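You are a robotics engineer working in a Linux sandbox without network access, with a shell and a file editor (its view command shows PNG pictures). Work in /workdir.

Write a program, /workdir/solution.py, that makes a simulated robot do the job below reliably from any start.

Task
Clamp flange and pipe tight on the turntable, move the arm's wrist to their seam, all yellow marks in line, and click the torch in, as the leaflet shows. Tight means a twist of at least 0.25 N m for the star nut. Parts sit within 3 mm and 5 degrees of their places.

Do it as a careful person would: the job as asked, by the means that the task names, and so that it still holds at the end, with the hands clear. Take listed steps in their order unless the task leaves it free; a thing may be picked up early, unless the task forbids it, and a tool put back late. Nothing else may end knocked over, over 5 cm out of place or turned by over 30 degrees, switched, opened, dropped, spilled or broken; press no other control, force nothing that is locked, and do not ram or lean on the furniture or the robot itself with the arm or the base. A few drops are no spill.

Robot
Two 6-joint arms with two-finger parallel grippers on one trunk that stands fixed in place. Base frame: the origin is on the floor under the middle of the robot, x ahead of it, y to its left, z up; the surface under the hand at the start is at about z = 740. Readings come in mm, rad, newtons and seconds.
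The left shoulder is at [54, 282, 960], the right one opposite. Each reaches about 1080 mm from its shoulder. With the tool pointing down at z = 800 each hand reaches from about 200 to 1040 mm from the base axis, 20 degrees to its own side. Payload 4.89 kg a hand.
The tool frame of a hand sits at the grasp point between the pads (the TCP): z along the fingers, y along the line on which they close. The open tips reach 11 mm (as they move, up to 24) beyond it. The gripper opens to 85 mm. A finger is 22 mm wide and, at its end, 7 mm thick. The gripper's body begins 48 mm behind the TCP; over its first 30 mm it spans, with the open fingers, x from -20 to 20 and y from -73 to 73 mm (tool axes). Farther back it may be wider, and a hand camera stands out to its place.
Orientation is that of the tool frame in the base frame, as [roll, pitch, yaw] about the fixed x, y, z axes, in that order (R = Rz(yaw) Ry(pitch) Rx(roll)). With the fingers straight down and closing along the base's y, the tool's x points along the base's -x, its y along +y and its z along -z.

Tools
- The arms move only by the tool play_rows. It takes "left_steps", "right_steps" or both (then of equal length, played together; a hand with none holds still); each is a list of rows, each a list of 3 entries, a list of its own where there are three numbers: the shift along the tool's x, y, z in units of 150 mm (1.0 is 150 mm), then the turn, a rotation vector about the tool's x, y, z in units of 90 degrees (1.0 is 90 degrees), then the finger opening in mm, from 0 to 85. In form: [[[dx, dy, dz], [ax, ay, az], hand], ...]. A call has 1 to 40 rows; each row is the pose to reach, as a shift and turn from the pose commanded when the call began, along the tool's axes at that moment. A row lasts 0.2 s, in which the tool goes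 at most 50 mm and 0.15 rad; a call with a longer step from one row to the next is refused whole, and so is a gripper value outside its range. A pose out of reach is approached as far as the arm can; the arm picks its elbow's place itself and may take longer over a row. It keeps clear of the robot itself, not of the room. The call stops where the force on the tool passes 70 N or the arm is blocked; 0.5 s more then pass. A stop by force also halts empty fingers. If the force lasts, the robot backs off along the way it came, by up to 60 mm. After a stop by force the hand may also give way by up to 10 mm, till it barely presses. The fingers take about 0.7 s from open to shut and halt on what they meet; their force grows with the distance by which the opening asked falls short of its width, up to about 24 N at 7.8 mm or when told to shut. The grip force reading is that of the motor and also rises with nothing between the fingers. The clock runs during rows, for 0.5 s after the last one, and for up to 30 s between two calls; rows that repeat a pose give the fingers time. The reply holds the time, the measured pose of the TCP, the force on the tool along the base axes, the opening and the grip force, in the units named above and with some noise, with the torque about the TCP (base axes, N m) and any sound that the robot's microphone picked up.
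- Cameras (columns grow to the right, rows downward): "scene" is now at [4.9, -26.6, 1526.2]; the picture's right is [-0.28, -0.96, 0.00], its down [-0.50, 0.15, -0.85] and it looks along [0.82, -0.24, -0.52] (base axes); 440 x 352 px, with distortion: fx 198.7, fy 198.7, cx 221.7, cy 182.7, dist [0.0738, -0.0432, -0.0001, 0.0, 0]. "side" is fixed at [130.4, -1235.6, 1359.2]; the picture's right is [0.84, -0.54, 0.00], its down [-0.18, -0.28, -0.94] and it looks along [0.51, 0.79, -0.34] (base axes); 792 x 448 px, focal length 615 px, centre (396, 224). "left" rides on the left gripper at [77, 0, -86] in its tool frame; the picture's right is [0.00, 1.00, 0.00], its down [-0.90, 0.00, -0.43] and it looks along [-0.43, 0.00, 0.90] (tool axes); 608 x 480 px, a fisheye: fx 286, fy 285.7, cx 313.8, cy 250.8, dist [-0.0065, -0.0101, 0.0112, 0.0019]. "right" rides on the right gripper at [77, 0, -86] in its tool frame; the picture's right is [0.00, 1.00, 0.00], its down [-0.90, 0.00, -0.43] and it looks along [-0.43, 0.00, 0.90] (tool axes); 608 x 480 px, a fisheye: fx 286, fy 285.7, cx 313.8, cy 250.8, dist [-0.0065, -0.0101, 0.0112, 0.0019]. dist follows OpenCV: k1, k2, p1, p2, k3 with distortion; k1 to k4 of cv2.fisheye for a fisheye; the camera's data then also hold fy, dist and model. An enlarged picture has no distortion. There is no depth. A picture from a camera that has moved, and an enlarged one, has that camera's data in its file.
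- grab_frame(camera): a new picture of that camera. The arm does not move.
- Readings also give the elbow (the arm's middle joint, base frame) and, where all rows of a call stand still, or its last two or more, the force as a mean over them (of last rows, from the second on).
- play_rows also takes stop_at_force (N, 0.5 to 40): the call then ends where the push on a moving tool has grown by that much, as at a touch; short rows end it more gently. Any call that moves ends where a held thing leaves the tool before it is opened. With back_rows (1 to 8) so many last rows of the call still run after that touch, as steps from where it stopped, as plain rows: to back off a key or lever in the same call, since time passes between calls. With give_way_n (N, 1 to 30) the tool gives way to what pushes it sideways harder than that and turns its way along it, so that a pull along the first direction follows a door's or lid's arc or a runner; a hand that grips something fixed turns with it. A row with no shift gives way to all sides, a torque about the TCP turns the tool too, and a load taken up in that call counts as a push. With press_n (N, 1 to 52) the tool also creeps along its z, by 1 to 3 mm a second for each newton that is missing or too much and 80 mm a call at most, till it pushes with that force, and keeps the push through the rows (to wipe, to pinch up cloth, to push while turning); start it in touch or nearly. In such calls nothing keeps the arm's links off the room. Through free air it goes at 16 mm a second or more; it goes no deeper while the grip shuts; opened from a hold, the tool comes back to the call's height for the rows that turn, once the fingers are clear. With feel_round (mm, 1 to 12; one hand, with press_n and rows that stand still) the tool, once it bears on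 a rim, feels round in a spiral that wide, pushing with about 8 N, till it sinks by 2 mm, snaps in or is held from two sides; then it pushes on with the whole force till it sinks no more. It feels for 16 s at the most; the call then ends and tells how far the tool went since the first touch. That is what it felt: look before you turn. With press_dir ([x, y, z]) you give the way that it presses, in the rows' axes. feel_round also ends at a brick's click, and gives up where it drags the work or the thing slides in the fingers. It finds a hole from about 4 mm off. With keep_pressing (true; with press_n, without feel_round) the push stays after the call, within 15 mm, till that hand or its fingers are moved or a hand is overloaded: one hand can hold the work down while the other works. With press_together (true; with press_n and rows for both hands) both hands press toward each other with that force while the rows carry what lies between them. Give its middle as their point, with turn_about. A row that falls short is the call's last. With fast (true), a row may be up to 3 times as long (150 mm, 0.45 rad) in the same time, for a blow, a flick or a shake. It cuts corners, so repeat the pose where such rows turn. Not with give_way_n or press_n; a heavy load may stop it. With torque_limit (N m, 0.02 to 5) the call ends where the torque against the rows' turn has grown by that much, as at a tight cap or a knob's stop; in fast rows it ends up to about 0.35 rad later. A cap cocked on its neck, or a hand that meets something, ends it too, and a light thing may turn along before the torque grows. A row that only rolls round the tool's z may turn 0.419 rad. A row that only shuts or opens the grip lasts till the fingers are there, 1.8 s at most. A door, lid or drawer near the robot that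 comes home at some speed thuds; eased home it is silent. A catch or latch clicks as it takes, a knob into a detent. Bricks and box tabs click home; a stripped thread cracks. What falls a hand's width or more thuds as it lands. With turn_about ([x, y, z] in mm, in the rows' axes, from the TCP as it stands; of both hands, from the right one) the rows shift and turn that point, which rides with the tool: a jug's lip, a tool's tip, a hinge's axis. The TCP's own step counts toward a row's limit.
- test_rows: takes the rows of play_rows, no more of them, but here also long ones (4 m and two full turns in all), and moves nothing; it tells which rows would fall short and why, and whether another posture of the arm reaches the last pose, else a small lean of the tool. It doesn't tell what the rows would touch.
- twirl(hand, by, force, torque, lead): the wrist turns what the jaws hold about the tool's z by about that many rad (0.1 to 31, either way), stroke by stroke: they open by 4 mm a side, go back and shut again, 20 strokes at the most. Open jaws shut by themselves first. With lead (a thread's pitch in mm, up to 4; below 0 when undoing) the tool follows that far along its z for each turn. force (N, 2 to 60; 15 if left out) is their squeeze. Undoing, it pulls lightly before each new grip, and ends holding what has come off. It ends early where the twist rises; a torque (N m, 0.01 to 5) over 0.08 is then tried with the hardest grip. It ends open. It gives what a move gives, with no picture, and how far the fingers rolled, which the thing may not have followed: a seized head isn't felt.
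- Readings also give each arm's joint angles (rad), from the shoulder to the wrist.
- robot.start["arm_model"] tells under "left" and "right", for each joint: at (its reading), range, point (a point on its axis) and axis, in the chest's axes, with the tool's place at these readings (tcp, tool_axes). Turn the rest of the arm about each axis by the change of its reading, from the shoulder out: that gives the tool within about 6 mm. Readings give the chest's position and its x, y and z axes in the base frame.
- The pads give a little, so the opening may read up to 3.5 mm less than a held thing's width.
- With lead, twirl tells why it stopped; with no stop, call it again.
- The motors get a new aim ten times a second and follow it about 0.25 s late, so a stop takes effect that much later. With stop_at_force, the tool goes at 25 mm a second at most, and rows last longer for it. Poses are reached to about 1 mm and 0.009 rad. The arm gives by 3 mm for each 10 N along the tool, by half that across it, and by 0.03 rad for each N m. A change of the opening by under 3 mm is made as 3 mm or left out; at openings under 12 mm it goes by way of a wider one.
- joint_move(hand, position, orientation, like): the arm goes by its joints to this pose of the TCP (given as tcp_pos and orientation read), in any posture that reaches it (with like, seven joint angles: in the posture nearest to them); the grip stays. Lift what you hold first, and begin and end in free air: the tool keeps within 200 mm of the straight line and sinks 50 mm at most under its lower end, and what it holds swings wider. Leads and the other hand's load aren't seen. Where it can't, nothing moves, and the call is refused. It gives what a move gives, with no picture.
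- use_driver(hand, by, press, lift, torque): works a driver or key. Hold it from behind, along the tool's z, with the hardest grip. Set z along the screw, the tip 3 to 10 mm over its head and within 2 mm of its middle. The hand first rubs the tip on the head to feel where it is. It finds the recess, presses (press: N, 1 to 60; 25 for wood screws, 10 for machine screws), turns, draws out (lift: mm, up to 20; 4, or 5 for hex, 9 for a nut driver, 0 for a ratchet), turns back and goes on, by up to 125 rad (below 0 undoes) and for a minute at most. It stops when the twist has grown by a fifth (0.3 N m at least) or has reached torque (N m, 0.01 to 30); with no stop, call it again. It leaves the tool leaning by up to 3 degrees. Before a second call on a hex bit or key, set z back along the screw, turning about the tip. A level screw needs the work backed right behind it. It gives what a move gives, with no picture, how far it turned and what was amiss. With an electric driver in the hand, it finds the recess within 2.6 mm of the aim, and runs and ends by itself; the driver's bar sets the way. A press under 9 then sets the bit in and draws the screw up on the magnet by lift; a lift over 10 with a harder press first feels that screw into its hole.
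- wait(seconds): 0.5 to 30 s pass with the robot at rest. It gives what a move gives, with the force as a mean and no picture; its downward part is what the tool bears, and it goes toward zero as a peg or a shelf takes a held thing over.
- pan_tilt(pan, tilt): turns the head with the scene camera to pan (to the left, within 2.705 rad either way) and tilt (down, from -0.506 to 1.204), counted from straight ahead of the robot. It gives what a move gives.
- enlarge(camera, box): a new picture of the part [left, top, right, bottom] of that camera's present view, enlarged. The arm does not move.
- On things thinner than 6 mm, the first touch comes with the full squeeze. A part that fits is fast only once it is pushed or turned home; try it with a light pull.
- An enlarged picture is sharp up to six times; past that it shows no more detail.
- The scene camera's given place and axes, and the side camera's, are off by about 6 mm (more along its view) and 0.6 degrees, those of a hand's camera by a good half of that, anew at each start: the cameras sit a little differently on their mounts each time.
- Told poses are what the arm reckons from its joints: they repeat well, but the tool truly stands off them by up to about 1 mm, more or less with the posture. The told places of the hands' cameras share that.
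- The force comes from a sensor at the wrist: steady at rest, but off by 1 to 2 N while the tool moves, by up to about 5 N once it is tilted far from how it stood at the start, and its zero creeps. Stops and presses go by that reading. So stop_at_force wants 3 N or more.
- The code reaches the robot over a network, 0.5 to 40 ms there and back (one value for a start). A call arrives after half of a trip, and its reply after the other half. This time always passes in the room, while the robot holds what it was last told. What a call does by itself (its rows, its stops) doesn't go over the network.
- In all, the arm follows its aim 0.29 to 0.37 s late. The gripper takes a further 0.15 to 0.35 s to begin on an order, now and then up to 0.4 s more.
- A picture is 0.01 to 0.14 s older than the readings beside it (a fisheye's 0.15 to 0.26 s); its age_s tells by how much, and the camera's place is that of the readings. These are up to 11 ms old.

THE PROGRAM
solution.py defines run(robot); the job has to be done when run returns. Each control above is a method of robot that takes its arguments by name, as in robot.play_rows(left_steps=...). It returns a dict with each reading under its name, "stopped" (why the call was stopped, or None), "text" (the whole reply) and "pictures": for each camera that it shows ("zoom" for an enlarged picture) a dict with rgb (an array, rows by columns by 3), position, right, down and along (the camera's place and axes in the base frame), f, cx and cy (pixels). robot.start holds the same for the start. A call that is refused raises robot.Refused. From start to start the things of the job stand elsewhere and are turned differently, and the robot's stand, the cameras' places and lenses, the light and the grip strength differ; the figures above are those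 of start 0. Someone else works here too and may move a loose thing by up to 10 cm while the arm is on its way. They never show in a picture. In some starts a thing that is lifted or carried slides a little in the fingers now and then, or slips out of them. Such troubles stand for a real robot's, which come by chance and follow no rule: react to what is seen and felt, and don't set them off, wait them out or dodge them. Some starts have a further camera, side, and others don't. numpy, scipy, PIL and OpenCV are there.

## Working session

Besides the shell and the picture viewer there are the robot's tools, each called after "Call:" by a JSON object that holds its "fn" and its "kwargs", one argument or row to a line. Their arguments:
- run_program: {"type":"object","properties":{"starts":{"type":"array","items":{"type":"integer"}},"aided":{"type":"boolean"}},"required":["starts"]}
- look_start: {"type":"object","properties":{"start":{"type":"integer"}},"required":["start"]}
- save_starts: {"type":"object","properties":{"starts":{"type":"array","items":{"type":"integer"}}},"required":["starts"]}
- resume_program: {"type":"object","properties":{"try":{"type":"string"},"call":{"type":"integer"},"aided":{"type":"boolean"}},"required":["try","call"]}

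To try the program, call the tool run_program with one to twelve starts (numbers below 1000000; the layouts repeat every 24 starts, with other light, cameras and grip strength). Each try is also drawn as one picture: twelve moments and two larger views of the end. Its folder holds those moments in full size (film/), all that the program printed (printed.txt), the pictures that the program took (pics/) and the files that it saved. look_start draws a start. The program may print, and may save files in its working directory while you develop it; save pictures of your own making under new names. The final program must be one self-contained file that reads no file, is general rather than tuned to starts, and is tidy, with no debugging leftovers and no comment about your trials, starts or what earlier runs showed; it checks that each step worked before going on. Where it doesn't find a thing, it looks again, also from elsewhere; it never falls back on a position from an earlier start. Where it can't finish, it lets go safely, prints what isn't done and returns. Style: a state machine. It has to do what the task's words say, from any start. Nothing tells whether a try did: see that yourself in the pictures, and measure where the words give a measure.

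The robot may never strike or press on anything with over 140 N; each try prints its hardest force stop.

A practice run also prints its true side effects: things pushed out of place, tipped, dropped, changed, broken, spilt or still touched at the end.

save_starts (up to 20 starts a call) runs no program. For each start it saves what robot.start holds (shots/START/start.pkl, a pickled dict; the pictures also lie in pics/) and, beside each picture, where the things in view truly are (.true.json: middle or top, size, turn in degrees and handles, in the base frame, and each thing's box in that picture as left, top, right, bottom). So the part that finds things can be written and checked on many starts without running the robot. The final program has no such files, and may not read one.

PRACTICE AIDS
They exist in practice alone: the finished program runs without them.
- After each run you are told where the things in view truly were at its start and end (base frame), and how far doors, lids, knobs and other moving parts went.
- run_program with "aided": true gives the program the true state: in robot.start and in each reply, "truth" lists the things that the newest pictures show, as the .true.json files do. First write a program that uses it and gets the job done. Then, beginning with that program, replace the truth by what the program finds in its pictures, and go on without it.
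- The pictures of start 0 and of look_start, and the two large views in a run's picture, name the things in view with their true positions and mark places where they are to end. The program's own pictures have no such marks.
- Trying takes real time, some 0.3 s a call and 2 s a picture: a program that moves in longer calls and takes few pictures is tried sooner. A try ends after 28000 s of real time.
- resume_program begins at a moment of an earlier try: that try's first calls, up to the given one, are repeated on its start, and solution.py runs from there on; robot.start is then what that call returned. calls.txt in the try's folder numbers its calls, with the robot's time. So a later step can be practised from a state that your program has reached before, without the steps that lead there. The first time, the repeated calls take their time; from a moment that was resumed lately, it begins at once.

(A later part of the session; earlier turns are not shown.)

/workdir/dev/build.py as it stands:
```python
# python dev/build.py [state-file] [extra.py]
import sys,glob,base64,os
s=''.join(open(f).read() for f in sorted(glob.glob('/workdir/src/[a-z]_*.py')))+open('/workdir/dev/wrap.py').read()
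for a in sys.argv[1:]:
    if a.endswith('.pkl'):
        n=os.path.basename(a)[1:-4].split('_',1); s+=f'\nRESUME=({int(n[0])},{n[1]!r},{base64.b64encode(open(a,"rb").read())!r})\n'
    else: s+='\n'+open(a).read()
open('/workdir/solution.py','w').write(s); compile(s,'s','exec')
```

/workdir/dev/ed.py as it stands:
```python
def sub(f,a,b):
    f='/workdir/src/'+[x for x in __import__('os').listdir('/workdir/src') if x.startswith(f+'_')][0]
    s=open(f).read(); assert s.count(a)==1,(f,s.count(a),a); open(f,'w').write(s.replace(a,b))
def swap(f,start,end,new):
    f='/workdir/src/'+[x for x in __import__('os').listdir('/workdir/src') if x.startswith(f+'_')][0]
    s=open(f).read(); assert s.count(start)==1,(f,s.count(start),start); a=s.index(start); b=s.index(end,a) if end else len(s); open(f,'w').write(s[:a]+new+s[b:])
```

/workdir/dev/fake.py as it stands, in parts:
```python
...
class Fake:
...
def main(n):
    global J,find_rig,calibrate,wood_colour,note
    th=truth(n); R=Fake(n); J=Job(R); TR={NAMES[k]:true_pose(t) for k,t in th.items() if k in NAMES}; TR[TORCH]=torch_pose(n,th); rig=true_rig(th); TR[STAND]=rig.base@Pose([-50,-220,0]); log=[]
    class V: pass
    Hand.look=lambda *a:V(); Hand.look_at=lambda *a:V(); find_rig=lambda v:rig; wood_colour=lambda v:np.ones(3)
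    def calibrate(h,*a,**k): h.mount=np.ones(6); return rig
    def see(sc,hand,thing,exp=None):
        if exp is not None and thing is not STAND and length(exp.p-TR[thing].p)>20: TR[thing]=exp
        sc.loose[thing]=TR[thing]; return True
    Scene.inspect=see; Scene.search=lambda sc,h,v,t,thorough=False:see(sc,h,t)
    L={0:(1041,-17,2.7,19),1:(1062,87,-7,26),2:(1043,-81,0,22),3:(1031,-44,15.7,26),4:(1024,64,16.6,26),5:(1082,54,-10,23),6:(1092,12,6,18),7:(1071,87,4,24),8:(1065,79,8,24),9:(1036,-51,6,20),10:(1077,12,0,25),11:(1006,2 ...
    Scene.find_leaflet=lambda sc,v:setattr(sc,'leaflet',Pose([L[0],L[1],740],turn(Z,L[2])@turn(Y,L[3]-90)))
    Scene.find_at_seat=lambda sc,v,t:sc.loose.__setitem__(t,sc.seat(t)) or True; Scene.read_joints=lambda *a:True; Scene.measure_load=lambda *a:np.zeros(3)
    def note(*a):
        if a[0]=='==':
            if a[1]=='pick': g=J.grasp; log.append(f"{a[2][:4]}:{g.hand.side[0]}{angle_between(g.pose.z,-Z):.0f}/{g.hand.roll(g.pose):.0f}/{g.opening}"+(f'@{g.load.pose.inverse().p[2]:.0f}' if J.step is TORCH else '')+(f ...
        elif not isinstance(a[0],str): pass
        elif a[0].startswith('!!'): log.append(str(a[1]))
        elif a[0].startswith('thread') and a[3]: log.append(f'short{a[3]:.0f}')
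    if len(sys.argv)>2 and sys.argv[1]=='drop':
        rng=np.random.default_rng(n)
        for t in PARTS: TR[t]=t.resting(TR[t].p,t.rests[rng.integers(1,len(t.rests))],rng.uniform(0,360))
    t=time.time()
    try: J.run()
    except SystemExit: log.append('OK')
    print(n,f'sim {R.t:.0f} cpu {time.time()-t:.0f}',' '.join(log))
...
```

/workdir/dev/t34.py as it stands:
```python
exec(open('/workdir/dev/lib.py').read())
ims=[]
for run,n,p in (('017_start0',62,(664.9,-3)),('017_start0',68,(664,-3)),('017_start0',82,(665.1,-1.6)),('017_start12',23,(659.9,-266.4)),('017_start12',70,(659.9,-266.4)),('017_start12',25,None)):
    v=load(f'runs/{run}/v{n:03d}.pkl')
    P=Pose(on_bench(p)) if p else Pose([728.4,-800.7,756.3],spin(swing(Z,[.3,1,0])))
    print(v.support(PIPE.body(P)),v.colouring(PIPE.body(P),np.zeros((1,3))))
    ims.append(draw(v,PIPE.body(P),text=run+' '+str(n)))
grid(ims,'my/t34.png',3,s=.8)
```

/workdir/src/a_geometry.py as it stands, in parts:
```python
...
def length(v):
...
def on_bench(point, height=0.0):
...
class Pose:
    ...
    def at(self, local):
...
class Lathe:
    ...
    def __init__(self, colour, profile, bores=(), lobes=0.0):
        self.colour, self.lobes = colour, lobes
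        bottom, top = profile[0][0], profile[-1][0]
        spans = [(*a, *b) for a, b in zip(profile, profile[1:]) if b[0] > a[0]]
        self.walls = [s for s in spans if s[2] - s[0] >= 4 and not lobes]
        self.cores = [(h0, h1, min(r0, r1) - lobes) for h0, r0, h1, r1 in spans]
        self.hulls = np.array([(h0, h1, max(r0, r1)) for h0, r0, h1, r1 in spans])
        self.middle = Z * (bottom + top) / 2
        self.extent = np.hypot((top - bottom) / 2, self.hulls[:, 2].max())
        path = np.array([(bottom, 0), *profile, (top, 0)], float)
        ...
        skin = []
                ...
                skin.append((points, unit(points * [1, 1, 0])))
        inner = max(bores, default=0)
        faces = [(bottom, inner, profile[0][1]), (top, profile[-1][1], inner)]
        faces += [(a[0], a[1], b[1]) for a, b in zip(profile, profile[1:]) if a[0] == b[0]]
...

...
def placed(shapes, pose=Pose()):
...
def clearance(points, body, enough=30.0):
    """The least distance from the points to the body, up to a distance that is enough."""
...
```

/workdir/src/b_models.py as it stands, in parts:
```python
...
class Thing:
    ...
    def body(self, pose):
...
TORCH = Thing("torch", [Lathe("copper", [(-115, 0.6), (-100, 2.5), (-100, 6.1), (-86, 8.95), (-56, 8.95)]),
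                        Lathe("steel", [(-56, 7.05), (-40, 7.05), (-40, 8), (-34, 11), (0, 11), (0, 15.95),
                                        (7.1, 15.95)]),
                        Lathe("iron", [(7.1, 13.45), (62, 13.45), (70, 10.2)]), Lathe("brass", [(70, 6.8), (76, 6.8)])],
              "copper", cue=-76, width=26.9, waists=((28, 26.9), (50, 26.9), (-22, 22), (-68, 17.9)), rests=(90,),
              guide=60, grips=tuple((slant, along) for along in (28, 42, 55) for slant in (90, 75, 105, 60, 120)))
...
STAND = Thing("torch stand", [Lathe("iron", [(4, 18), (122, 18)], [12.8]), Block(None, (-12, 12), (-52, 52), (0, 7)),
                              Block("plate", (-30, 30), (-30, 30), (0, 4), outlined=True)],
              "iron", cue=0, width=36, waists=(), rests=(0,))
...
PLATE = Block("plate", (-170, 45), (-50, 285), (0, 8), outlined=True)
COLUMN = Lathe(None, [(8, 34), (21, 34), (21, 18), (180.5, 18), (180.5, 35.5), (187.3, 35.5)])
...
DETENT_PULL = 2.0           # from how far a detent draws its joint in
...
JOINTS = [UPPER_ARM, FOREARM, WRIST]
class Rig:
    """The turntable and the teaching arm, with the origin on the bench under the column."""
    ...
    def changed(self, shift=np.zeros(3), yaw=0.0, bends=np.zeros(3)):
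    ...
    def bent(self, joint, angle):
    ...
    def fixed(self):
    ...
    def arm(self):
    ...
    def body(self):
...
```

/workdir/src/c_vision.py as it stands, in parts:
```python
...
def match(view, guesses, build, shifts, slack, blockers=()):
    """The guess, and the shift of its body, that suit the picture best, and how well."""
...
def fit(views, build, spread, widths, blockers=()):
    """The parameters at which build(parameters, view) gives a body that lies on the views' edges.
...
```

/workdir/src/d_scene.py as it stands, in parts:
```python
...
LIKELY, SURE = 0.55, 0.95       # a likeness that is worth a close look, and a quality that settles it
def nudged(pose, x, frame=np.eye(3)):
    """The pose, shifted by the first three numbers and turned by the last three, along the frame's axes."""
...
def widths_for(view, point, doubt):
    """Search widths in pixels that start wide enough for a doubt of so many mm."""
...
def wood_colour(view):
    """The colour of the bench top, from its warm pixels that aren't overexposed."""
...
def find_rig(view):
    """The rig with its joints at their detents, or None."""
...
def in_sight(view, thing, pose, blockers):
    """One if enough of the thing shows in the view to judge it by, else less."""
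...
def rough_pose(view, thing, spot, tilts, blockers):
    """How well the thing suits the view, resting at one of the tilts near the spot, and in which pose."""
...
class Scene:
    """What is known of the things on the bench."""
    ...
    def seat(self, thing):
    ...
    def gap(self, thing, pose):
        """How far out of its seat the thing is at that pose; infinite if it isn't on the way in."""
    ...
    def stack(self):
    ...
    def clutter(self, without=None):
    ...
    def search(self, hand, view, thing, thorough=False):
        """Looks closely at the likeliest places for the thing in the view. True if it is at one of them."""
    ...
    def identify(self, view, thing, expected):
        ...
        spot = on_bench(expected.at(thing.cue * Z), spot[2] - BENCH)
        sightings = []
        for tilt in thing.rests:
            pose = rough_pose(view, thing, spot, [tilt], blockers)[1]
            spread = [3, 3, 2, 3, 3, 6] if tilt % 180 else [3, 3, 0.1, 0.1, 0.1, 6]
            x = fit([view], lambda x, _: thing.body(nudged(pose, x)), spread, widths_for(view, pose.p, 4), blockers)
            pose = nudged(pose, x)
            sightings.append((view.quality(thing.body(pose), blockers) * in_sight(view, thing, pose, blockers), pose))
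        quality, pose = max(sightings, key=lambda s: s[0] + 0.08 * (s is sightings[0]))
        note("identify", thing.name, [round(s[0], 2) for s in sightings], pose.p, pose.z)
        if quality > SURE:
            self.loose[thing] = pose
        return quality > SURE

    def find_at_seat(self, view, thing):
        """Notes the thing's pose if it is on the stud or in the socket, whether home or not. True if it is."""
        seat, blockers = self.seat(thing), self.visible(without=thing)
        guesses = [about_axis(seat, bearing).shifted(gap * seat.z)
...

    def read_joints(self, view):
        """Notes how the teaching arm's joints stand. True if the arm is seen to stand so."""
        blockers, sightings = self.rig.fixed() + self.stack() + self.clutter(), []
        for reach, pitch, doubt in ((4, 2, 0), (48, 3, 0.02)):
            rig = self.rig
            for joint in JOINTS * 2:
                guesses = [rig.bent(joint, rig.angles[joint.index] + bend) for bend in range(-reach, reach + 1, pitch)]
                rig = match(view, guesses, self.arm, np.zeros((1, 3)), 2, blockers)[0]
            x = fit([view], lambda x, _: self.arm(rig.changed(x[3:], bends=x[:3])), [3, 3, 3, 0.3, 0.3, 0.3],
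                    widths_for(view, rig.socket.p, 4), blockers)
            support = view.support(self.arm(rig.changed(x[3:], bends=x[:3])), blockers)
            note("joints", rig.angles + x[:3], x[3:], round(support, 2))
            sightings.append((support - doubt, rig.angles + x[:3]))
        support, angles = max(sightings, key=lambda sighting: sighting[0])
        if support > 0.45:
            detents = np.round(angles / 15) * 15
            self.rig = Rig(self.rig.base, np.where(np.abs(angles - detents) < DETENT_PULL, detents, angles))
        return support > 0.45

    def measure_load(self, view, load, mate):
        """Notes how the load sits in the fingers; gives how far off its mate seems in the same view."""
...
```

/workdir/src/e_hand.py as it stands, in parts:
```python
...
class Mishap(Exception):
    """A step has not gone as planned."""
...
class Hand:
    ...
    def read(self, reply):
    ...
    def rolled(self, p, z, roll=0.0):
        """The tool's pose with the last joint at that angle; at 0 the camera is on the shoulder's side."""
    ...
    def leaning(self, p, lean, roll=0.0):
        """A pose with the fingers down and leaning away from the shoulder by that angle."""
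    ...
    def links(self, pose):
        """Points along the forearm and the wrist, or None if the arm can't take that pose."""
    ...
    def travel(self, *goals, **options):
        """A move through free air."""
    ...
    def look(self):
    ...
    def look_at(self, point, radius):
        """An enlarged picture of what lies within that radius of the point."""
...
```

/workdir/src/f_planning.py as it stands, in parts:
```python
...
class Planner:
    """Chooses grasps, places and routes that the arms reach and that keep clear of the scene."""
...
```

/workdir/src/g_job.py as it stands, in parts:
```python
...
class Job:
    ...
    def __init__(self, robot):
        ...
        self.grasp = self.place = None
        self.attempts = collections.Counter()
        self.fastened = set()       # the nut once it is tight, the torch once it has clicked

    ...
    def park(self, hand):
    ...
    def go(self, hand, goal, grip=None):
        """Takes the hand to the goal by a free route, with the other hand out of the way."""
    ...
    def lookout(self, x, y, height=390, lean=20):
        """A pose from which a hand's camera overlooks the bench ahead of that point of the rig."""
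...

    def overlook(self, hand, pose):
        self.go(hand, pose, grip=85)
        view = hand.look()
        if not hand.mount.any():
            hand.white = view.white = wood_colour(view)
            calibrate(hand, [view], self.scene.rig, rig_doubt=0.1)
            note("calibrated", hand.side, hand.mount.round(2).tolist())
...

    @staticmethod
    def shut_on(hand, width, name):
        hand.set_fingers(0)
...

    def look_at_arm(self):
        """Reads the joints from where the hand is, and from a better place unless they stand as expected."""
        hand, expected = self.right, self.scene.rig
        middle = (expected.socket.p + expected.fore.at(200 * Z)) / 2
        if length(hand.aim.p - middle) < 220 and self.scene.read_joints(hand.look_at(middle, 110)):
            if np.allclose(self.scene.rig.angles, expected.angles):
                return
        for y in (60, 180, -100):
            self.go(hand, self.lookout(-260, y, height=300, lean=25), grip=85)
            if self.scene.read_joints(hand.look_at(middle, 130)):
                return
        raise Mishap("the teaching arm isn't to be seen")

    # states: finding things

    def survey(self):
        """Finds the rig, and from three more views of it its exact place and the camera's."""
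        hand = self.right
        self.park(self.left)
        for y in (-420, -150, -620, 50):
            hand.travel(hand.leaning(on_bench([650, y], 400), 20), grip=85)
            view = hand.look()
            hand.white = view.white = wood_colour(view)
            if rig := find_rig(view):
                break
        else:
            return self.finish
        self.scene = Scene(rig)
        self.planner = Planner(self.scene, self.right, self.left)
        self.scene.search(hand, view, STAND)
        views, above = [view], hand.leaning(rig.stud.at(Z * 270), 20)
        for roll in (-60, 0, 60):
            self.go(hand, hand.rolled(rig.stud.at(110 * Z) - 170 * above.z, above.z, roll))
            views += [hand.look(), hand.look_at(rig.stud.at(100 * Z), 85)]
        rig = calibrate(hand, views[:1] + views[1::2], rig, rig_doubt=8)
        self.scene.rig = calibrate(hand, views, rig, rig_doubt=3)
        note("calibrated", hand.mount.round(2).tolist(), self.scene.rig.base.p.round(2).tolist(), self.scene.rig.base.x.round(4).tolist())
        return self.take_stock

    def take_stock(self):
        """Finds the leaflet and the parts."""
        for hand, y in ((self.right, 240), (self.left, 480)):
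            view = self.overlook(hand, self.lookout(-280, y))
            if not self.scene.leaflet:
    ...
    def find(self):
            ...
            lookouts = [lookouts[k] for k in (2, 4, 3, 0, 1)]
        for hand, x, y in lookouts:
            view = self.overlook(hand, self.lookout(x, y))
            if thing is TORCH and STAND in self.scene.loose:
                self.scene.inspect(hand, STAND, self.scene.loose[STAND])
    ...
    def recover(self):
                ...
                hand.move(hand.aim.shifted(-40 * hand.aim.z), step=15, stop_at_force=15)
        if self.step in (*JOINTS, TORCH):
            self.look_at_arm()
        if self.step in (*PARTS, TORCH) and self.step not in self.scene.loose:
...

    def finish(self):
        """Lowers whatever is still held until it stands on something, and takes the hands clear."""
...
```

View /workdir/my/t34.png

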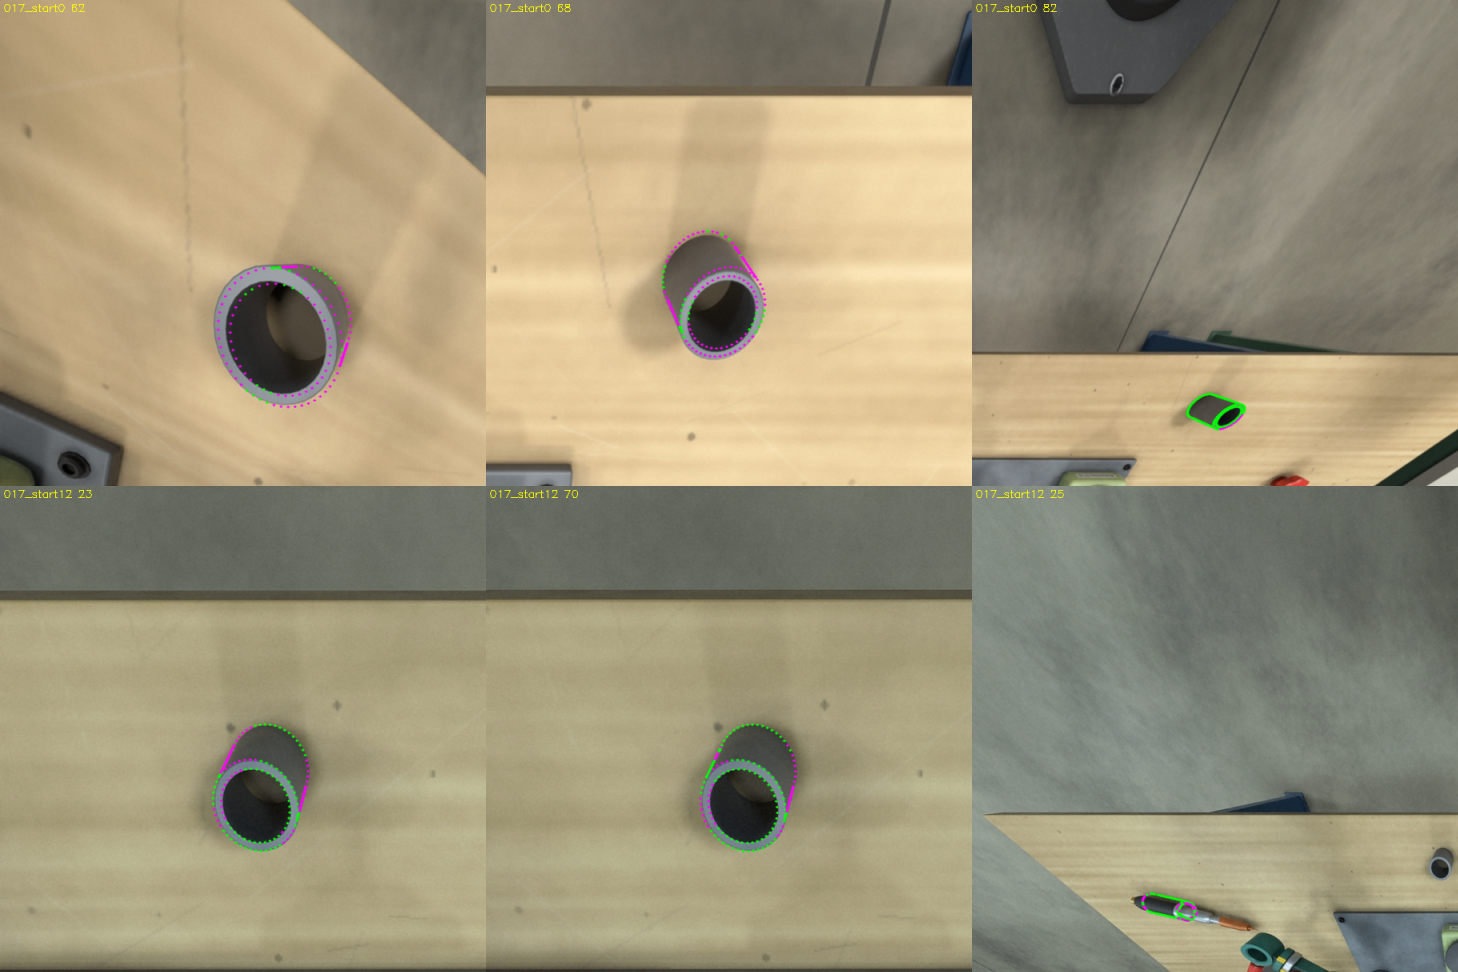

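```bash
cd /workdir && cat > /tmp/e4.py <<'EOF'
exec(open('/workdir/dev/ed.py').read())
sub('a','''        inner = max(bores, default=0)
''','''        inner = max((r for r in bores if r < profile[-1][1] - 4), default=0)    # a thin tube's mouth counts as a face
''')
swap('d','        sightings = []\n        for tilt in thing.rests:','    def find_at_seat','''        sightings = []
        for tilt in thing.rests:
            pose = rough_pose(view, thing, spot, [tilt], blockers)[1]
            spread = [3, 3, 2, 3, 3, 6] if tilt % 180 else [3, 3, 0.1, 0.1, 0.1, 6]
            x = fit([view], lambda x, _: thing.body(nudged(pose, x)), spread, widths_for(view, pose.p, 4), blockers)
            pose = nudged(pose, x)
            quality = view.quality(thing.body(pose), blockers) * in_sight(view, thing, pose, blockers)
            sunk = clearance(pose.at(thing.points), placed([PLATE, COLUMN], self.rig.base)) < -4
            sightings.append((quality - 0.1 * (tilt != thing.rests[0]) - 0.2 * sunk, pose))
        quality, pose = max(sightings, key=lambda sighting: sighting[0])
        note("identify", thing.name, [round(float(s[0]), 2) for s in sightings], pose.p, pose.z)
        if quality > SURE:
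            self.loose[thing] = pose
        return quality > SURE

''')
swap('d','    def read_joints(self, view):','    def measure_load','''    def read_joints(self, view):
        """The angles of the teaching arm's joints, or None if the view doesn't show them."""
        blockers, sightings = self.rig.fixed() + self.stack() + self.clutter(), []
        near = [angle + np.arange(-4, 5, 2) for angle in self.rig.angles]
        anywhere = [range(joint.detents.start, joint.detents.stop, 3) for joint in JOINTS]
        for ranges, doubt in ((near, 0), (anywhere, 0.02)):
            rig = self.rig
            for joint in JOINTS * 2:
                guesses = [rig.bent(joint, angle) for angle in ranges[joint.index]]
                rig = match(view, guesses, self.arm, np.zeros((1, 3)), 2, blockers)[0]
            x = fit([view], lambda x, _: self.arm(rig.changed(x[3:], bends=x[:3])), [3, 3, 3, 0.3, 0.3, 0.3],
                    widths_for(view, rig.socket.p, 4), blockers)
            support = view.support(self.arm(rig.changed(x[3:], bends=x[:3])), blockers)
            note("joints", rig.angles + x[:3], x[3:], round(support, 2))
            sightings.append((support - doubt, rig.angles + x[:3]))
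        support, angles = max(sightings, key=lambda sighting: sighting[0])
        detents = np.round(angles / 15) * 15
        return np.where(np.abs(angles - detents) < DETENT_PULL, detents, angles) if support > 0.45 else None

''')
swap('g','    def look_at_arm(self):','    def take_stock','''    def look_at_arm(self):
        """Reads the joints from where the hand is, and from a better place unless they stand as expected."""
        hand, rig = self.right, self.scene.rig
        middle = (rig.socket.p + rig.fore.at(200 * Z)) / 2
        if length(hand.aim.p - middle) < 220:
            if np.array_equal(self.scene.read_joints(hand.look_at(middle, 110)), rig.angles):
                return
        for y in (60, 180, -100):
            self.go(hand, self.lookout(-260, y, height=300, lean=25), grip=85)
            if (angles := self.scene.read_joints(hand.look_at(middle, 130))) is not None:
                self.scene.rig = Rig(rig.base, angles)
                return
        raise Mishap("the teaching arm isn't to be seen")

    def sight_in(self, hand, overview, rig_doubt):
        """Calibrates the hand's camera by the overview and three views of the turntable. Gives the rig as seen."""
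        rig, views = self.scene.rig, [overview]
        ways = [hand.leaning(rig.stud.at(270 * Z), lean).z for lean in (20, 30, 40, 50)]
        for roll in (-60, 0, 60):
            poses = [hand.rolled(rig.stud.at(110 * Z) - 170 * z, z, roll) for z in ways]
            if pose := next((pose for pose in poses if hand.links(pose) is not None), None):
                self.go(hand, pose)
                views += [hand.look(), hand.look_at(rig.stud.at(100 * Z), 85)]
        rig = calibrate(hand, views[:1] + views[1::2], rig, rig_doubt)
        rig = calibrate(hand, views, rig, rig_doubt / 3)
        note("calibrated", hand.side, hand.mount.round(2).tolist(), rig.base.p.round(2).tolist(), rig.base.x.round(4).tolist())
        return rig

    # states: finding things

    def survey(self):
        """Finds the rig and the torch stand, and how the hands' cameras sit on their mounts."""
        right, left = self.right, self.left
        self.park(left)
        for y in (-420, -150, -620, 50):
            right.travel(right.leaning(on_bench([650, y], 400), 20), grip=85)
            view = right.look()
            right.white = view.white = wood_colour(view)
            if rig := find_rig(view):
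                break
        else:
            return self.finish
        self.scene = Scene(rig)
        self.planner = Planner(self.scene, right, left)
        self.scene.search(right, view, STAND)
        self.scene.rig = self.sight_in(right, view, rig_doubt=8)
        view = self.overlook(left, -280, 480)
        left.white = wood_colour(view)
        self.sight_in(left, view, rig_doubt=2)
        return self.take_stock

''')
swap('g','    def overlook(self, hand, pose):','    @staticmethod\n    def shut_on','''    def overlook(self, hand, x, y):
        self.go(hand, self.lookout(x, y), grip=85)
        return hand.look()

''')
sub('g','self.overlook(hand, self.lookout(-280, y))','self.overlook(hand, -280, y)')
sub('g','''            if not hand.mount.any():
                self.overlook(hand, self.lookout(-280, 480))
''','')
sub('g','''        for hand, x, y in lookouts:
            view = self.overlook(hand, self.lookout(x, y))
''','''        first = self.searches[thing] % len(lookouts)
        self.searches[thing] += 1
        for hand, x, y in lookouts[first:] + lookouts[:first]:
            view = self.overlook(hand, x, y)
''')
sub('g','''        self.attempts = collections.Counter()
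''','''        self.attempts, self.searches = collections.Counter(), collections.Counter()
''')
swap('g','        if self.step in (*JOINTS, TORCH):\n            self.look_at_arm()','    def finish','''        if self.step in JOINTS:
            self.look_at_arm()
        elif self.step:
            pose = self.scene.loose.get(self.step)
            if pose and self.scene.gap(self.step, pose) == np.inf:
                del self.scene.loose[self.step]
            if length(self.right.aim.p - self.scene.seat(self.step).p) < 200:
                return self.check_seat
        return self.next_step

''')
EOF
python /tmp/e4.py && sed -i 's/Scene.read_joints=lambda \*a:True/Scene.read_joints=lambda sc,v:sc.rig.angles/' dev/fake.py && export OMP_NUM_THREADS=1 && python -u dev/fake.py 0 3 8 12 15| cut -c1-260; python dev/t34.py; python dev/build.py
```

```text
0 sim 238 cpu 2 mand:r25/-2/49 short8 flan:r25/3/80 short12 pipe:r12/4/56 wash:l25/-6/62->[810.  33.] wash:r12/7/62 star:r25/10/62->[707. 168.] star:r0/3/62 torc:r8/-55/49@28
3 sim 220 cpu 4 mand:r25/-2/49 short8 flan:r25/5/80 short12 pipe:r12/11/56 wash:r12/2/62 star:r0/8/62 torc:r16/-102/44@-22->[ 782. -593.] torc:r0/123/49@28
8 sim 246 cpu 4 mand:r25/7/49 short8 flan:r25/-4/80 short12 pipe:r38/6/56->[755.  92.] pipe:r12/-3/56 wash:r12/3/62 star:l25/4/62->[756.  95.] star:r0/-2/62 torc:r17/35/44@-26->[ 830. -424.] torc:r17/69/49@32
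12 sim 216 cpu 2 mand:r25/-4/49 short8 flan:r25/45/80 short12 pipe:r12/7/56 wash:r12/3/62 star:r25/-1/62->[777.  68.] star:r0/-5/62 torc:r0/70/49@28
15 sim 237 cpu 2 mand:r38/-11/49->[740.  97.] mand:r25/-2/49 short8 flan:r25/-3/80 short12 pipe:l12/-4/56->[743. 100.] pipe:r12/-2/56 wash:r12/-1/62 star:r0/4/62 torc:r8/16/49@28
0.1897715926170349 [1.]
0.21489527821540833 [1.]
0.8789808750152588 [1.]
0.5320512652397156 [1.]
0.6730769276618958 [1.]
0.5317946672439575 [0.74]
```

```bash
cd /workdir && cat > /tmp/e5.py <<'EOF'
exec(open('/workdir/dev/ed.py').read())
swap('g','        if self.step in JOINTS:\n            self.look_at_arm()','    def finish','''        if not self.step:
            return self.survey
        if self.step in JOINTS:
            self.look_at_arm()
            return self.next_step
        pose = self.scene.loose.get(self.step)
        if pose and self.scene.gap(self.step, pose) == np.inf:
            del self.scene.loose[self.step]
        return self.check_seat if length(self.right.aim.p - self.scene.seat(self.step).p) < 200 else self.next_step

''')
EOF
python /tmp/e5.py && python dev/build.py
```

```text
(no output)
```

Call:
{"fn": "run_program", "kwargs": {
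  "starts": [15,17,18,19,24,28,32,36,37,39,27,33]
}}

```text
start 15: the program ran to its end; ended at 580 s after 226 calls; force stops 0; side effects: none; picture: runs/018_start15/film.png
truly, at the start (base frame, mm): copper mandrel middle [887.0, 233.0, 758.0], turned 88.0 degrees; steel flange middle [663.0, -19.0, 746.0], turned 101.0 degrees; pipe stub middle [977.0, 154.0, 765.0], turned -169.0 degrees; brass clamp washer middle [695.0, 176.0, 745.0], turned 95.0 degrees; star nut middle [821.0, 5.0, 755.0], turned 166.0 degrees; teaching torch middle [874.0, -625.0, 756.0], turned 141.0 degrees; forearm middle [788.0, -352.0, 910.0], turned to 45.0 degrees (shut 15.0, open 120.0); wrist middle [743.0, -412.0, 901.0], turned to 0.0 degrees (shut 0.0, open 60.0); upper arm middle [856.0, -340.0, 945.0], turned to 90.0 degrees (shut -15.0, open 105.0)
truly, at the end (base frame, mm): copper mandrel middle [820.0, -130.0, 825.0], turned 56.0 degrees; steel flange middle [820.0, -130.0, 821.0], turned 95.0 degrees; pipe stub middle [820.0, -129.0, 852.0], turned 172.0 degrees; brass clamp washer middle [820.0, -130.0, 882.0], turned 70.0 degrees; star nut middle [820.0, -130.0, 902.0], turned 128.0 degrees; teaching torch middle [821.0, -217.0, 897.0], turned 150.0 degrees
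truly, parts that move: forearm turns from 15 (shut) to 120 (open) degrees: 45 at the start, 44.5 to 90.3 on the way, 90.3 at the end; wrist turns from 0 (shut) to 60 (open) degrees: 0 at the start, 0 to 46 on the way, 45.4 at the end; upper arm turns from -15 (shut) to 105 (open) degrees: 90 at the start, -0.7 to 90.1 on the way, -0.3 at the end
end: attempts {'mandrel': 2, 'pipe': 2, 'washer': 3, 'torch': 2}

start 17: the program ran to its end; ended at 375 s after 233 calls; force stops 0; side effects: none; picture: runs/018_start17/film.png
truly, at the start (base frame, mm): copper mandrel middle [877.0, 28.0, 758.0], turned 98.0 degrees; steel flange middle [816.0, 171.0, 746.0], turned -164.0 degrees; pipe stub middle [668.0, -207.0, 765.0], turned -103.0 degrees; brass clamp washer middle [774.0, 10.0, 745.0], turned -159.0 degrees; star nut middle [924.0, 204.0, 755.0], turned -12.0 degrees; teaching torch middle [945.0, -457.0, 756.0], turned 93.0 degrees; wrist middle [743.0, -412.0, 901.0], turned to 0.0 degrees (shut 0.0, open 60.0); forearm middle [788.0, -352.0, 910.0], turned to 45.0 degrees (shut 15.0, open 120.0); upper arm middle [856.0, -340.0, 945.0], turned to 90.0 degrees (shut -15.0, open 105.0)
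truly, at the end (base frame, mm): copper mandrel middle [820.0, -130.0, 825.0], turned 90.0 degrees; steel flange middle [820.0, -130.0, 821.0], turned 179.0 degrees; pipe stub middle [820.0, -130.0, 852.0], turned -108.0 degrees; brass clamp washer middle [820.0, -130.0, 882.0], turned -162.0 degrees; star nut middle [765.0, -17.0, 757.0], turned -53.0 degrees; teaching torch middle [945.0, -457.0, 756.0], turned 93.0 degrees; wrist middle [743.0, -412.0, 901.0], turned to 0.0 degrees (shut 0.0, open 60.0); forearm middle [788.0, -352.0, 910.0], turned to 45.0 degrees (shut 15.0, open 120.0); upper arm middle [856.0, -340.0, 945.0], turned to 90.0 degrees (shut -15.0, open 105.0)
truly, parts that move: wrist turns from 0 (shut) to 60 (open) degrees: 0 at the start, 0 to 0 on the way, 0 at the end; forearm turns from 15 (shut) to 120 (open) degrees: 45 at the start, 45 to 45 on the way, 45 at the end; upper arm turns from -15 (shut) to 105 (open) degrees: 90 at the start, 90 to 90 on the way, 90 at the end
Not done: star nut, wrist, forearm, upper arm, torch
end: attempts {'flange': 5, 'star nut': 16}

start 18: the program ran to its end; ended at 530 s after 201 calls; force stops 0; side effects: none; picture: runs/018_start18/film.png
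truly, at the start (base frame, mm): copper mandrel middle [832.0, 162.0, 758.0], turned -70.0 degrees; steel flange middle [896.0, 34.0, 746.0], turned 4.0 degrees; pipe stub middle [707.0, 23.0, 765.0], turned -53.0 degrees; brass clamp washer middle [716.0, -125.0, 745.0], turned 100.0 degrees; star nut middle [921.0, 207.0, 755.0], turned -24.0 degrees; teaching torch middle [810.0, -390.0, 761.0], turned -179.0 degrees; forearm middle [788.0, -352.0, 910.0], turned to 45.0 degrees (shut 15.0, open 120.0); wrist middle [743.0, -412.0, 901.0], turned to 0.0 degrees (shut 0.0, open 60.0); upper arm middle [856.0, -340.0, 945.0], turned to 90.0 degrees (shut -15.0, open 105.0)
truly, at the end (base frame, mm): copper mandrel middle [820.0, -130.0, 825.0], turned -94.0 degrees; steel flange middle [820.0, -130.0, 821.0], turned -1.0 degrees; pipe stub middle [820.0, -130.0, 852.0], turned -58.0 degrees; brass clamp washer middle [820.0, -130.0, 882.0], turned 94.0 degrees; star nut middle [820.0, -130.0, 902.0], turned -99.0 degrees; teaching torch middle [820.0, -217.0, 897.0], turned 156.0 degrees
truly, parts that move: forearm turns from 15 (shut) to 120 (open) degrees: 45 at the start, 44.5 to 90.1 on the way, 90.1 at the end; wrist turns from 0 (shut) to 60 (open) degrees: 0 at the start, 0 to 45.4 on the way, 45.4 at the end; upper arm turns from -15 (shut) to 105 (open) degrees: 90 at the start, -0.3 to 90.2 on the way, -0.1 at the end
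end: attempts {'star nut': 2, 'torch': 2}

start 19: the program ran to its end; ended at 503 s after 195 calls; force stops 0; side effects: none; picture: runs/018_start19/film.png
truly, at the start (base frame, mm): copper mandrel middle [964.0, -59.0, 758.0], turned -175.0 degrees; steel flange middle [931.0, 96.0, 746.0], turned -135.0 degrees; pipe stub middle [771.0, 150.0, 765.0], turned -25.0 degrees; brass clamp washer middle [678.0, 140.0, 745.0], turned 150.0 degrees; star nut middle [729.0, -186.0, 755.0], turned -149.0 degrees; teaching torch middle [761.0, -549.0, 756.0], turned 70.0 degrees; wrist middle [743.0, -462.0, 901.0], turned to 0.0 degrees (shut 0.0, open 60.0); forearm middle [788.0, -402.0, 910.0], turned to 45.0 degrees (shut 15.0, open 120.0); upper arm middle [856.0, -390.0, 945.0], turned to 90.0 degrees (shut -15.0, open 105.0)
truly, at the end (base frame, mm): copper mandrel middle [820.0, -180.0, 825.0], turned -133.0 degrees; steel flange middle [820.0, -180.0, 821.0], turned -138.0 degrees; pipe stub middle [820.0, -180.0, 852.0], turned -45.0 degrees; brass clamp washer middle [820.0, -180.0, 882.0], turned 131.0 degrees; star nut middle [820.0, -180.0, 902.0], turned -169.0 degrees; teaching torch middle [820.0, -268.0, 897.0], turned 150.0 degrees; wrist middle [829.0, -278.0, 893.0], turned to 45.3 degrees (shut 0.0, open 60.0)
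truly, parts that move: wrist turns from 0 (shut) to 60 (open) degrees: 0 at the start, 0 to 45.7 on the way, 45.3 at the end; forearm turns from 15 (shut) to 120 (open) degrees: 45 at the start, 44.1 to 90.6 on the way, 90.3 at the end; upper arm turns from -15 (shut) to 105 (open) degrees: 90 at the start, -0.4 to 90.4 on the way, -0.1 at the end
end: attempts {'pipe': 2, 'torch': 2}

start 24: the program ran to its end; ended at 538 s after 213 calls; force stops 0; side effects: none; picture: runs/018_start24/film.png
truly, at the start (base frame, mm): copper mandrel middle [706.0, -52.0, 758.0], turned -99.0 degrees; steel flange middle [851.0, 43.0, 746.0], turned 94.0 degrees; pipe stub middle [718.0, 58.0, 765.0], turned -52.0 degrees; brass clamp washer middle [983.0, 39.0, 745.0], turned -174.0 degrees; star nut middle [796.0, 250.0, 755.0], turned -110.0 degrees; teaching torch middle [893.0, -489.0, 756.0], turned -45.0 degrees; forearm middle [788.0, -352.0, 910.0], turned to 45.0 degrees (shut 15.0, open 120.0); wrist middle [743.0, -412.0, 901.0], turned to 0.0 degrees (shut 0.0, open 60.0); upper arm middle [856.0, -340.0, 945.0], turned to 90.0 degrees (shut -15.0, open 105.0)
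truly, at the end (base frame, mm): copper mandrel middle [820.0, -130.0, 825.0], turned -102.0 degrees; steel flange middle [820.0, -130.0, 821.0], turned 88.0 degrees; pipe stub middle [819.0, -130.0, 852.0], turned -72.0 degrees; brass clamp washer middle [820.0, -130.0, 882.0], turned 165.0 degrees; star nut middle [820.0, -130.0, 902.0], turned -159.0 degrees; teaching torch middle [820.0, -218.0, 897.0], turned -84.0 degrees
truly, parts that move: forearm turns from 15 (shut) to 120 (open) degrees: 45 at the start, 44.3 to 90.3 on the way, 90.3 at the end; wrist turns from 0 (shut) to 60 (open) degrees: 0 at the start, 0 to 45.6 on the way, 45.3 at the end; upper arm turns from -15 (shut) to 105 (open) degrees: 90 at the start, -0.4 to 90.2 on the way, -0.2 at the end
end: attempts {'washer': 2, 'star nut': 2, 'torch': 2}

start 28: the program ran to its end; ended at 485 s after 188 calls; force stops 0; side effects: none; picture: runs/018_start28/film.png
truly, at the start (base frame, mm): copper mandrel middle [753.0, 144.0, 758.0], turned 108.0 degrees; steel flange middle [715.0, -36.0, 746.0], turned -85.0 degrees; pipe stub middle [884.0, 116.0, 765.0], turned -170.0 degrees; brass clamp washer middle [786.0, 217.0, 745.0], turned 154.0 degrees; star nut middle [751.0, 35.0, 755.0], turned 14.0 degrees; teaching torch middle [777.0, -596.0, 756.0], turned -115.0 degrees; wrist middle [793.0, -362.0, 901.0], turned to 0.0 degrees (shut 0.0, open 60.0); forearm middle [838.0, -302.0, 910.0], turned to 45.0 degrees (shut 15.0, open 120.0)
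truly, at the end (base frame, mm): copper mandrel middle [870.0, -80.0, 825.0], turned 86.0 degrees; steel flange middle [870.0, -80.0, 821.0], turned -92.0 degrees; pipe stub middle [870.0, -80.0, 852.0], turned -174.0 degrees; brass clamp washer middle [870.0, -80.0, 882.0], turned 133.0 degrees; star nut middle [870.0, -80.0, 902.0], turned -40.0 degrees; teaching torch middle [870.0, -168.0, 897.0], turned 151.0 degrees
truly, parts that move: wrist turns from 0 (shut) to 60 (open) degrees: 0 at the start, 0 to 45.6 on the way, 45.4 at the end; forearm turns from 15 (shut) to 120 (open) degrees: 45 at the start, 44.5 to 90.4 on the way, 90.2 at the end; upper arm turns from -15 (shut) to 105 (open) degrees: 90 at the start, -0.5 to 90.4 on the way, -0.1 at the end
end: attempts {'torch': 2}

start 32: the program ran to its end; ended at 760 s after 328 calls; force stops 0; side effects: none; picture: runs/018_start32/film.png
truly, at the start (base frame, mm): copper mandrel middle [832.0, 105.0, 758.0], turned 34.0 degrees; steel flange middle [836.0, 190.0, 746.0], turned -86.0 degrees; pipe stub middle [925.0, 173.0, 765.0], turned 66.0 degrees; brass clamp washer middle [740.0, -22.0, 745.0], turned -12.0 degrees; star nut middle [965.0, 256.0, 755.0], turned -66.0 degrees; teaching torch middle [857.0, -449.0, 754.0], turned -154.0 degrees; wrist middle [793.0, -312.0, 901.0], turned to 0.0 degrees (shut 0.0, open 60.0); forearm middle [838.0, -252.0, 910.0], turned to 45.0 degrees (shut 15.0, open 120.0); upper arm middle [906.0, -240.0, 945.0], turned to 90.0 degrees (shut -15.0, open 105.0)
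truly, at the end (base frame, mm): copper mandrel middle [870.0, -30.0, 825.0], turned 36.0 degrees; steel flange middle [870.0, -30.0, 821.0], turned -97.0 degrees; pipe stub middle [870.0, -30.0, 852.0], turned 57.0 degrees; brass clamp washer middle [870.0, -30.0, 882.0], turned -7.0 degrees; star nut middle [870.0, -30.0, 902.0], turned -90.0 degrees; teaching torch middle [870.0, -118.0, 897.0], turned 158.0 degrees
truly, parts that move: wrist turns from 0 (shut) to 60 (open) degrees: 0 at the start, 0 to 45.6 on the way, 45.4 at the end; forearm turns from 15 (shut) to 120 (open) degrees: 45 at the start, 15 to 90.3 on the way, 90.2 at the end; upper arm turns from -15 (shut) to 105 (open) degrees: 90 at the start, -0.4 to 102.9 on the way, -0.1 at the end
end: attempts {'pipe': 2, 'star nut': 2, 'wrist': 8, 'torch': 3}

start 36: the program ran to its end; ended at 515 s after 205 calls; force stops 0; side effects: none; picture: runs/018_start36/film.png
truly, at the start (base frame, mm): copper mandrel middle [713.0, -50.0, 758.0], turned -82.0 degrees; steel flange middle [837.0, -96.0, 746.0], turned -119.0 degrees; pipe stub middle [659.0, -266.0, 765.0], turned -170.0 degrees; brass clamp washer middle [689.0, 38.0, 745.0], turned -82.0 degrees; star nut middle [915.0, 114.0, 755.0], turned 130.0 degrees; teaching torch middle [752.0, -740.0, 756.0], turned 72.0 degrees; forearm middle [788.0, -452.0, 910.0], turned to 45.0 degrees (shut 15.0, open 120.0); wrist middle [743.0, -512.0, 901.0], turned to 0.0 degrees (shut 0.0, open 60.0); upper arm middle [856.0, -440.0, 945.0], turned to 90.0 degrees (shut -15.0, open 105.0)
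truly, at the end (base frame, mm): copper mandrel middle [820.0, -230.0, 825.0], turned -99.0 degrees; steel flange middle [820.0, -230.0, 821.0], turned -89.0 degrees; pipe stub middle [819.0, -230.0, 852.0], turned -170.0 degrees; brass clamp washer middle [820.0, -230.0, 882.0], turned -112.0 degrees; star nut middle [820.0, -230.0, 902.0], turned 73.0 degrees; teaching torch middle [820.0, -317.0, 897.0], turned 32.0 degrees; wrist middle [829.0, -328.0, 893.0], turned to 45.4 degrees (shut 0.0, open 60.0)
truly, parts that move: forearm turns from 15 (shut) to 120 (open) degrees: 45 at the start, 44.5 to 90.6 on the way, 90.2 at the end; wrist turns from 0 (shut) to 60 (open) degrees: 0 at the start, 0 to 45.6 on the way, 45.4 at the end; upper arm turns from -15 (shut) to 105 (open) degrees: 90 at the start, -0.4 to 90.4 on the way, -0.1 at the end
end: attempts {'star nut': 2, 'torch': 2}

start 37: the program ran to its end; ended at 559 s after 228 calls; force stops 0; side effects: none; picture: runs/018_start37/film.png
truly, at the start (base frame, mm): copper mandrel middle [747.0, 86.0, 758.0], turned 79.0 degrees; steel flange middle [684.0, -47.0, 746.0], turned 135.0 degrees; pipe stub middle [947.0, 198.0, 765.0], turned 121.0 degrees; brass clamp washer middle [901.0, 71.0, 745.0], turned -89.0 degrees; star nut middle [866.0, 153.0, 755.0], turned 3.0 degrees; teaching torch middle [1032.0, -304.0, 756.0], turned 94.0 degrees; wrist middle [743.0, -362.0, 901.0], turned to 0.0 degrees (shut 0.0, open 60.0); forearm middle [788.0, -302.0, 910.0], turned to 45.0 degrees (shut 15.0, open 120.0); upper arm middle [856.0, -290.0, 945.0], turned to 90.0 degrees (shut -15.0, open 105.0)
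truly, at the end (base frame, mm): copper mandrel middle [820.0, -80.0, 825.0], turned 55.0 degrees; steel flange middle [820.0, -80.0, 821.0], turned 131.0 degrees; pipe stub middle [820.0, -79.0, 852.0], turned 71.0 degrees; brass clamp washer middle [820.0, -80.0, 882.0], turned -109.0 degrees; star nut middle [820.0, -80.0, 902.0], turned -30.0 degrees; teaching torch middle [821.0, -167.0, 897.0], turned 136.0 degrees
truly, parts that move: wrist turns from 0 (shut) to 60 (open) degrees: 0 at the start, 0 to 45.5 on the way, 45.4 at the end; forearm turns from 15 (shut) to 120 (open) degrees: 45 at the start, 44.7 to 91.6 on the way, 90.2 at the end; upper arm turns from -15 (shut) to 105 (open) degrees: 90 at the start, -0.4 to 90.4 on the way, -0.3 at the end
end: attempts {'pipe': 2, 'star nut': 2, 'torch': 2}

start 39: the program ran to its end; ended at 583 s after 233 calls; force stops 0; side effects: none; picture: runs/018_start39/film.png
truly, at the start (base frame, mm): copper mandrel middle [887.0, 233.0, 758.0], turned 88.0 degrees; steel flange middle [663.0, -19.0, 746.0], turned 101.0 degrees; pipe stub middle [977.0, 154.0, 765.0], turned -169.0 degrees; brass clamp washer middle [695.0, 176.0, 745.0], turned 95.0 degrees; star nut middle [821.0, 5.0, 755.0], turned 166.0 degrees; teaching torch middle [874.0, -625.0, 756.0], turned 141.0 degrees; forearm middle [788.0, -352.0, 910.0], turned to 45.0 degrees (shut 15.0, open 120.0); wrist middle [743.0, -412.0, 901.0], turned to 0.0 degrees (shut 0.0, open 60.0); upper arm middle [856.0, -340.0, 945.0], turned to 90.0 degrees (shut -15.0, open 105.0)
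truly, at the end (base frame, mm): copper mandrel middle [820.0, -130.0, 825.0], turned 68.0 degrees; steel flange middle [820.0, -130.0, 821.0], turned 95.0 degrees; pipe stub middle [819.0, -131.0, 852.0], turned 176.0 degrees; brass clamp washer middle [820.0, -130.0, 882.0], turned 75.0 degrees; star nut middle [820.0, -130.0, 902.0], turned 128.0 degrees; teaching torch middle [821.0, -217.0, 897.0], turned 149.0 degrees
truly, parts that move: forearm turns from 15 (shut) to 120 (open) degrees: 45 at the start, 44.5 to 90.1 on the way, 90.1 at the end; wrist turns from 0 (shut) to 60 (open) degrees: 0 at the start, 0 to 45.5 on the way, 45.4 at the end; upper arm turns from -15 (shut) to 105 (open) degrees: 90 at the start, -0.6 to 90.3 on the way, -0.3 at the end
end: attempts {'mandrel': 2, 'pipe': 4, 'torch': 2}

start 27: the program ran to its end; ended at 531 s after 203 calls; force stops 0; side effects: none; picture: runs/018_start27/film.png
truly, at the start (base frame, mm): copper mandrel middle [682.0, -50.0, 758.0], turned 112.0 degrees; steel flange middle [863.0, -20.0, 746.0], turned -2.0 degrees; pipe stub middle [810.0, 99.0, 765.0], turned 31.0 degrees; brass clamp washer middle [674.0, -263.0, 745.0], turned -90.0 degrees; star nut middle [679.0, 38.0, 755.0], turned -146.0 degrees; teaching torch middle [861.0, -600.0, 754.0], turned 129.0 degrees; forearm middle [788.0, -452.0, 910.0], turned to 45.0 degrees (shut 15.0, open 120.0); wrist middle [743.0, -512.0, 901.0], turned to 0.0 degrees (shut 0.0, open 60.0); upper arm middle [855.0, -440.0, 945.0], turned to 90.0 degrees (shut -15.0, open 105.0)
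truly, at the end (base frame, mm): copper mandrel middle [820.0, -230.0, 825.0], turned 99.0 degrees; steel flange middle [820.0, -230.0, 821.0], turned -16.0 degrees; pipe stub middle [819.0, -230.0, 852.0], turned 5.0 degrees; brass clamp washer middle [820.0, -230.0, 882.0], turned -90.0 degrees; star nut middle [820.0, -230.0, 902.0], turned 162.0 degrees; teaching torch middle [820.0, -318.0, 897.0], turned 14.0 degrees; wrist middle [829.0, -328.0, 893.0], turned to 45.4 degrees (shut 0.0, open 60.0)
truly, parts that move: forearm turns from 15 (shut) to 120 (open) degrees: 45 at the start, 44.5 to 90.7 on the way, 90.2 at the end; wrist turns from 0 (shut) to 60 (open) degrees: 0 at the start, 0 to 46 on the way, 45.4 at the end; upper arm turns from -15 (shut) to 105 (open) degrees: 90 at the start, -0.5 to 90.2 on the way, -0.2 at the end
end: attempts {'torch': 4}

start 33: the program ran to its end; ended at 552 s after 216 calls; force stops 0; side effects: none; picture: runs/018_start33/film.png
truly, at the start (base frame, mm): copper mandrel middle [847.0, 16.0, 758.0], turned -178.0 degrees; steel flange middle [687.0, -36.0, 746.0], turned 108.0 degrees; pipe stub middle [927.0, 22.0, 765.0], turned -140.0 degrees; brass clamp washer middle [910.0, 128.0, 745.0], turned -10.0 degrees; star nut middle [956.0, 220.0, 755.0], turned -24.0 degrees; teaching torch middle [801.0, -510.0, 756.0], turned 110.0 degrees; forearm middle [788.0, -352.0, 910.0], turned to 45.0 degrees (shut 15.0, open 120.0); wrist middle [743.0, -412.0, 901.0], turned to 0.0 degrees (shut 0.0, open 60.0); upper arm middle [856.0, -340.0, 945.0], turned to 90.0 degrees (shut -15.0, open 105.0)
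truly, at the end (base frame, mm): copper mandrel middle [820.0, -130.0, 825.0], turned 175.0 degrees; steel flange middle [819.0, -130.0, 821.0], turned 103.0 degrees; pipe stub middle [819.0, -130.0, 852.0], turned -145.0 degrees; brass clamp washer middle [820.0, -130.0, 882.0], turned -15.0 degrees; star nut middle [820.0, -130.0, 902.0], turned -74.0 degrees; teaching torch middle [820.0, -218.0, 897.0], turned 142.0 degrees
truly, parts that move: forearm turns from 15 (shut) to 120 (open) degrees: 45 at the start, 44.6 to 90.3 on the way, 90.2 at the end; wrist turns from 0 (shut) to 60 (open) degrees: 0 at the start, 0 to 45.6 on the way, 45.3 at the end; upper arm turns from -15 (shut) to 105 (open) degrees: 90 at the start, -0.2 to 90.3 on the way, -0.1 at the end
end: attempts {'star nut': 2, 'torch': 3}
```

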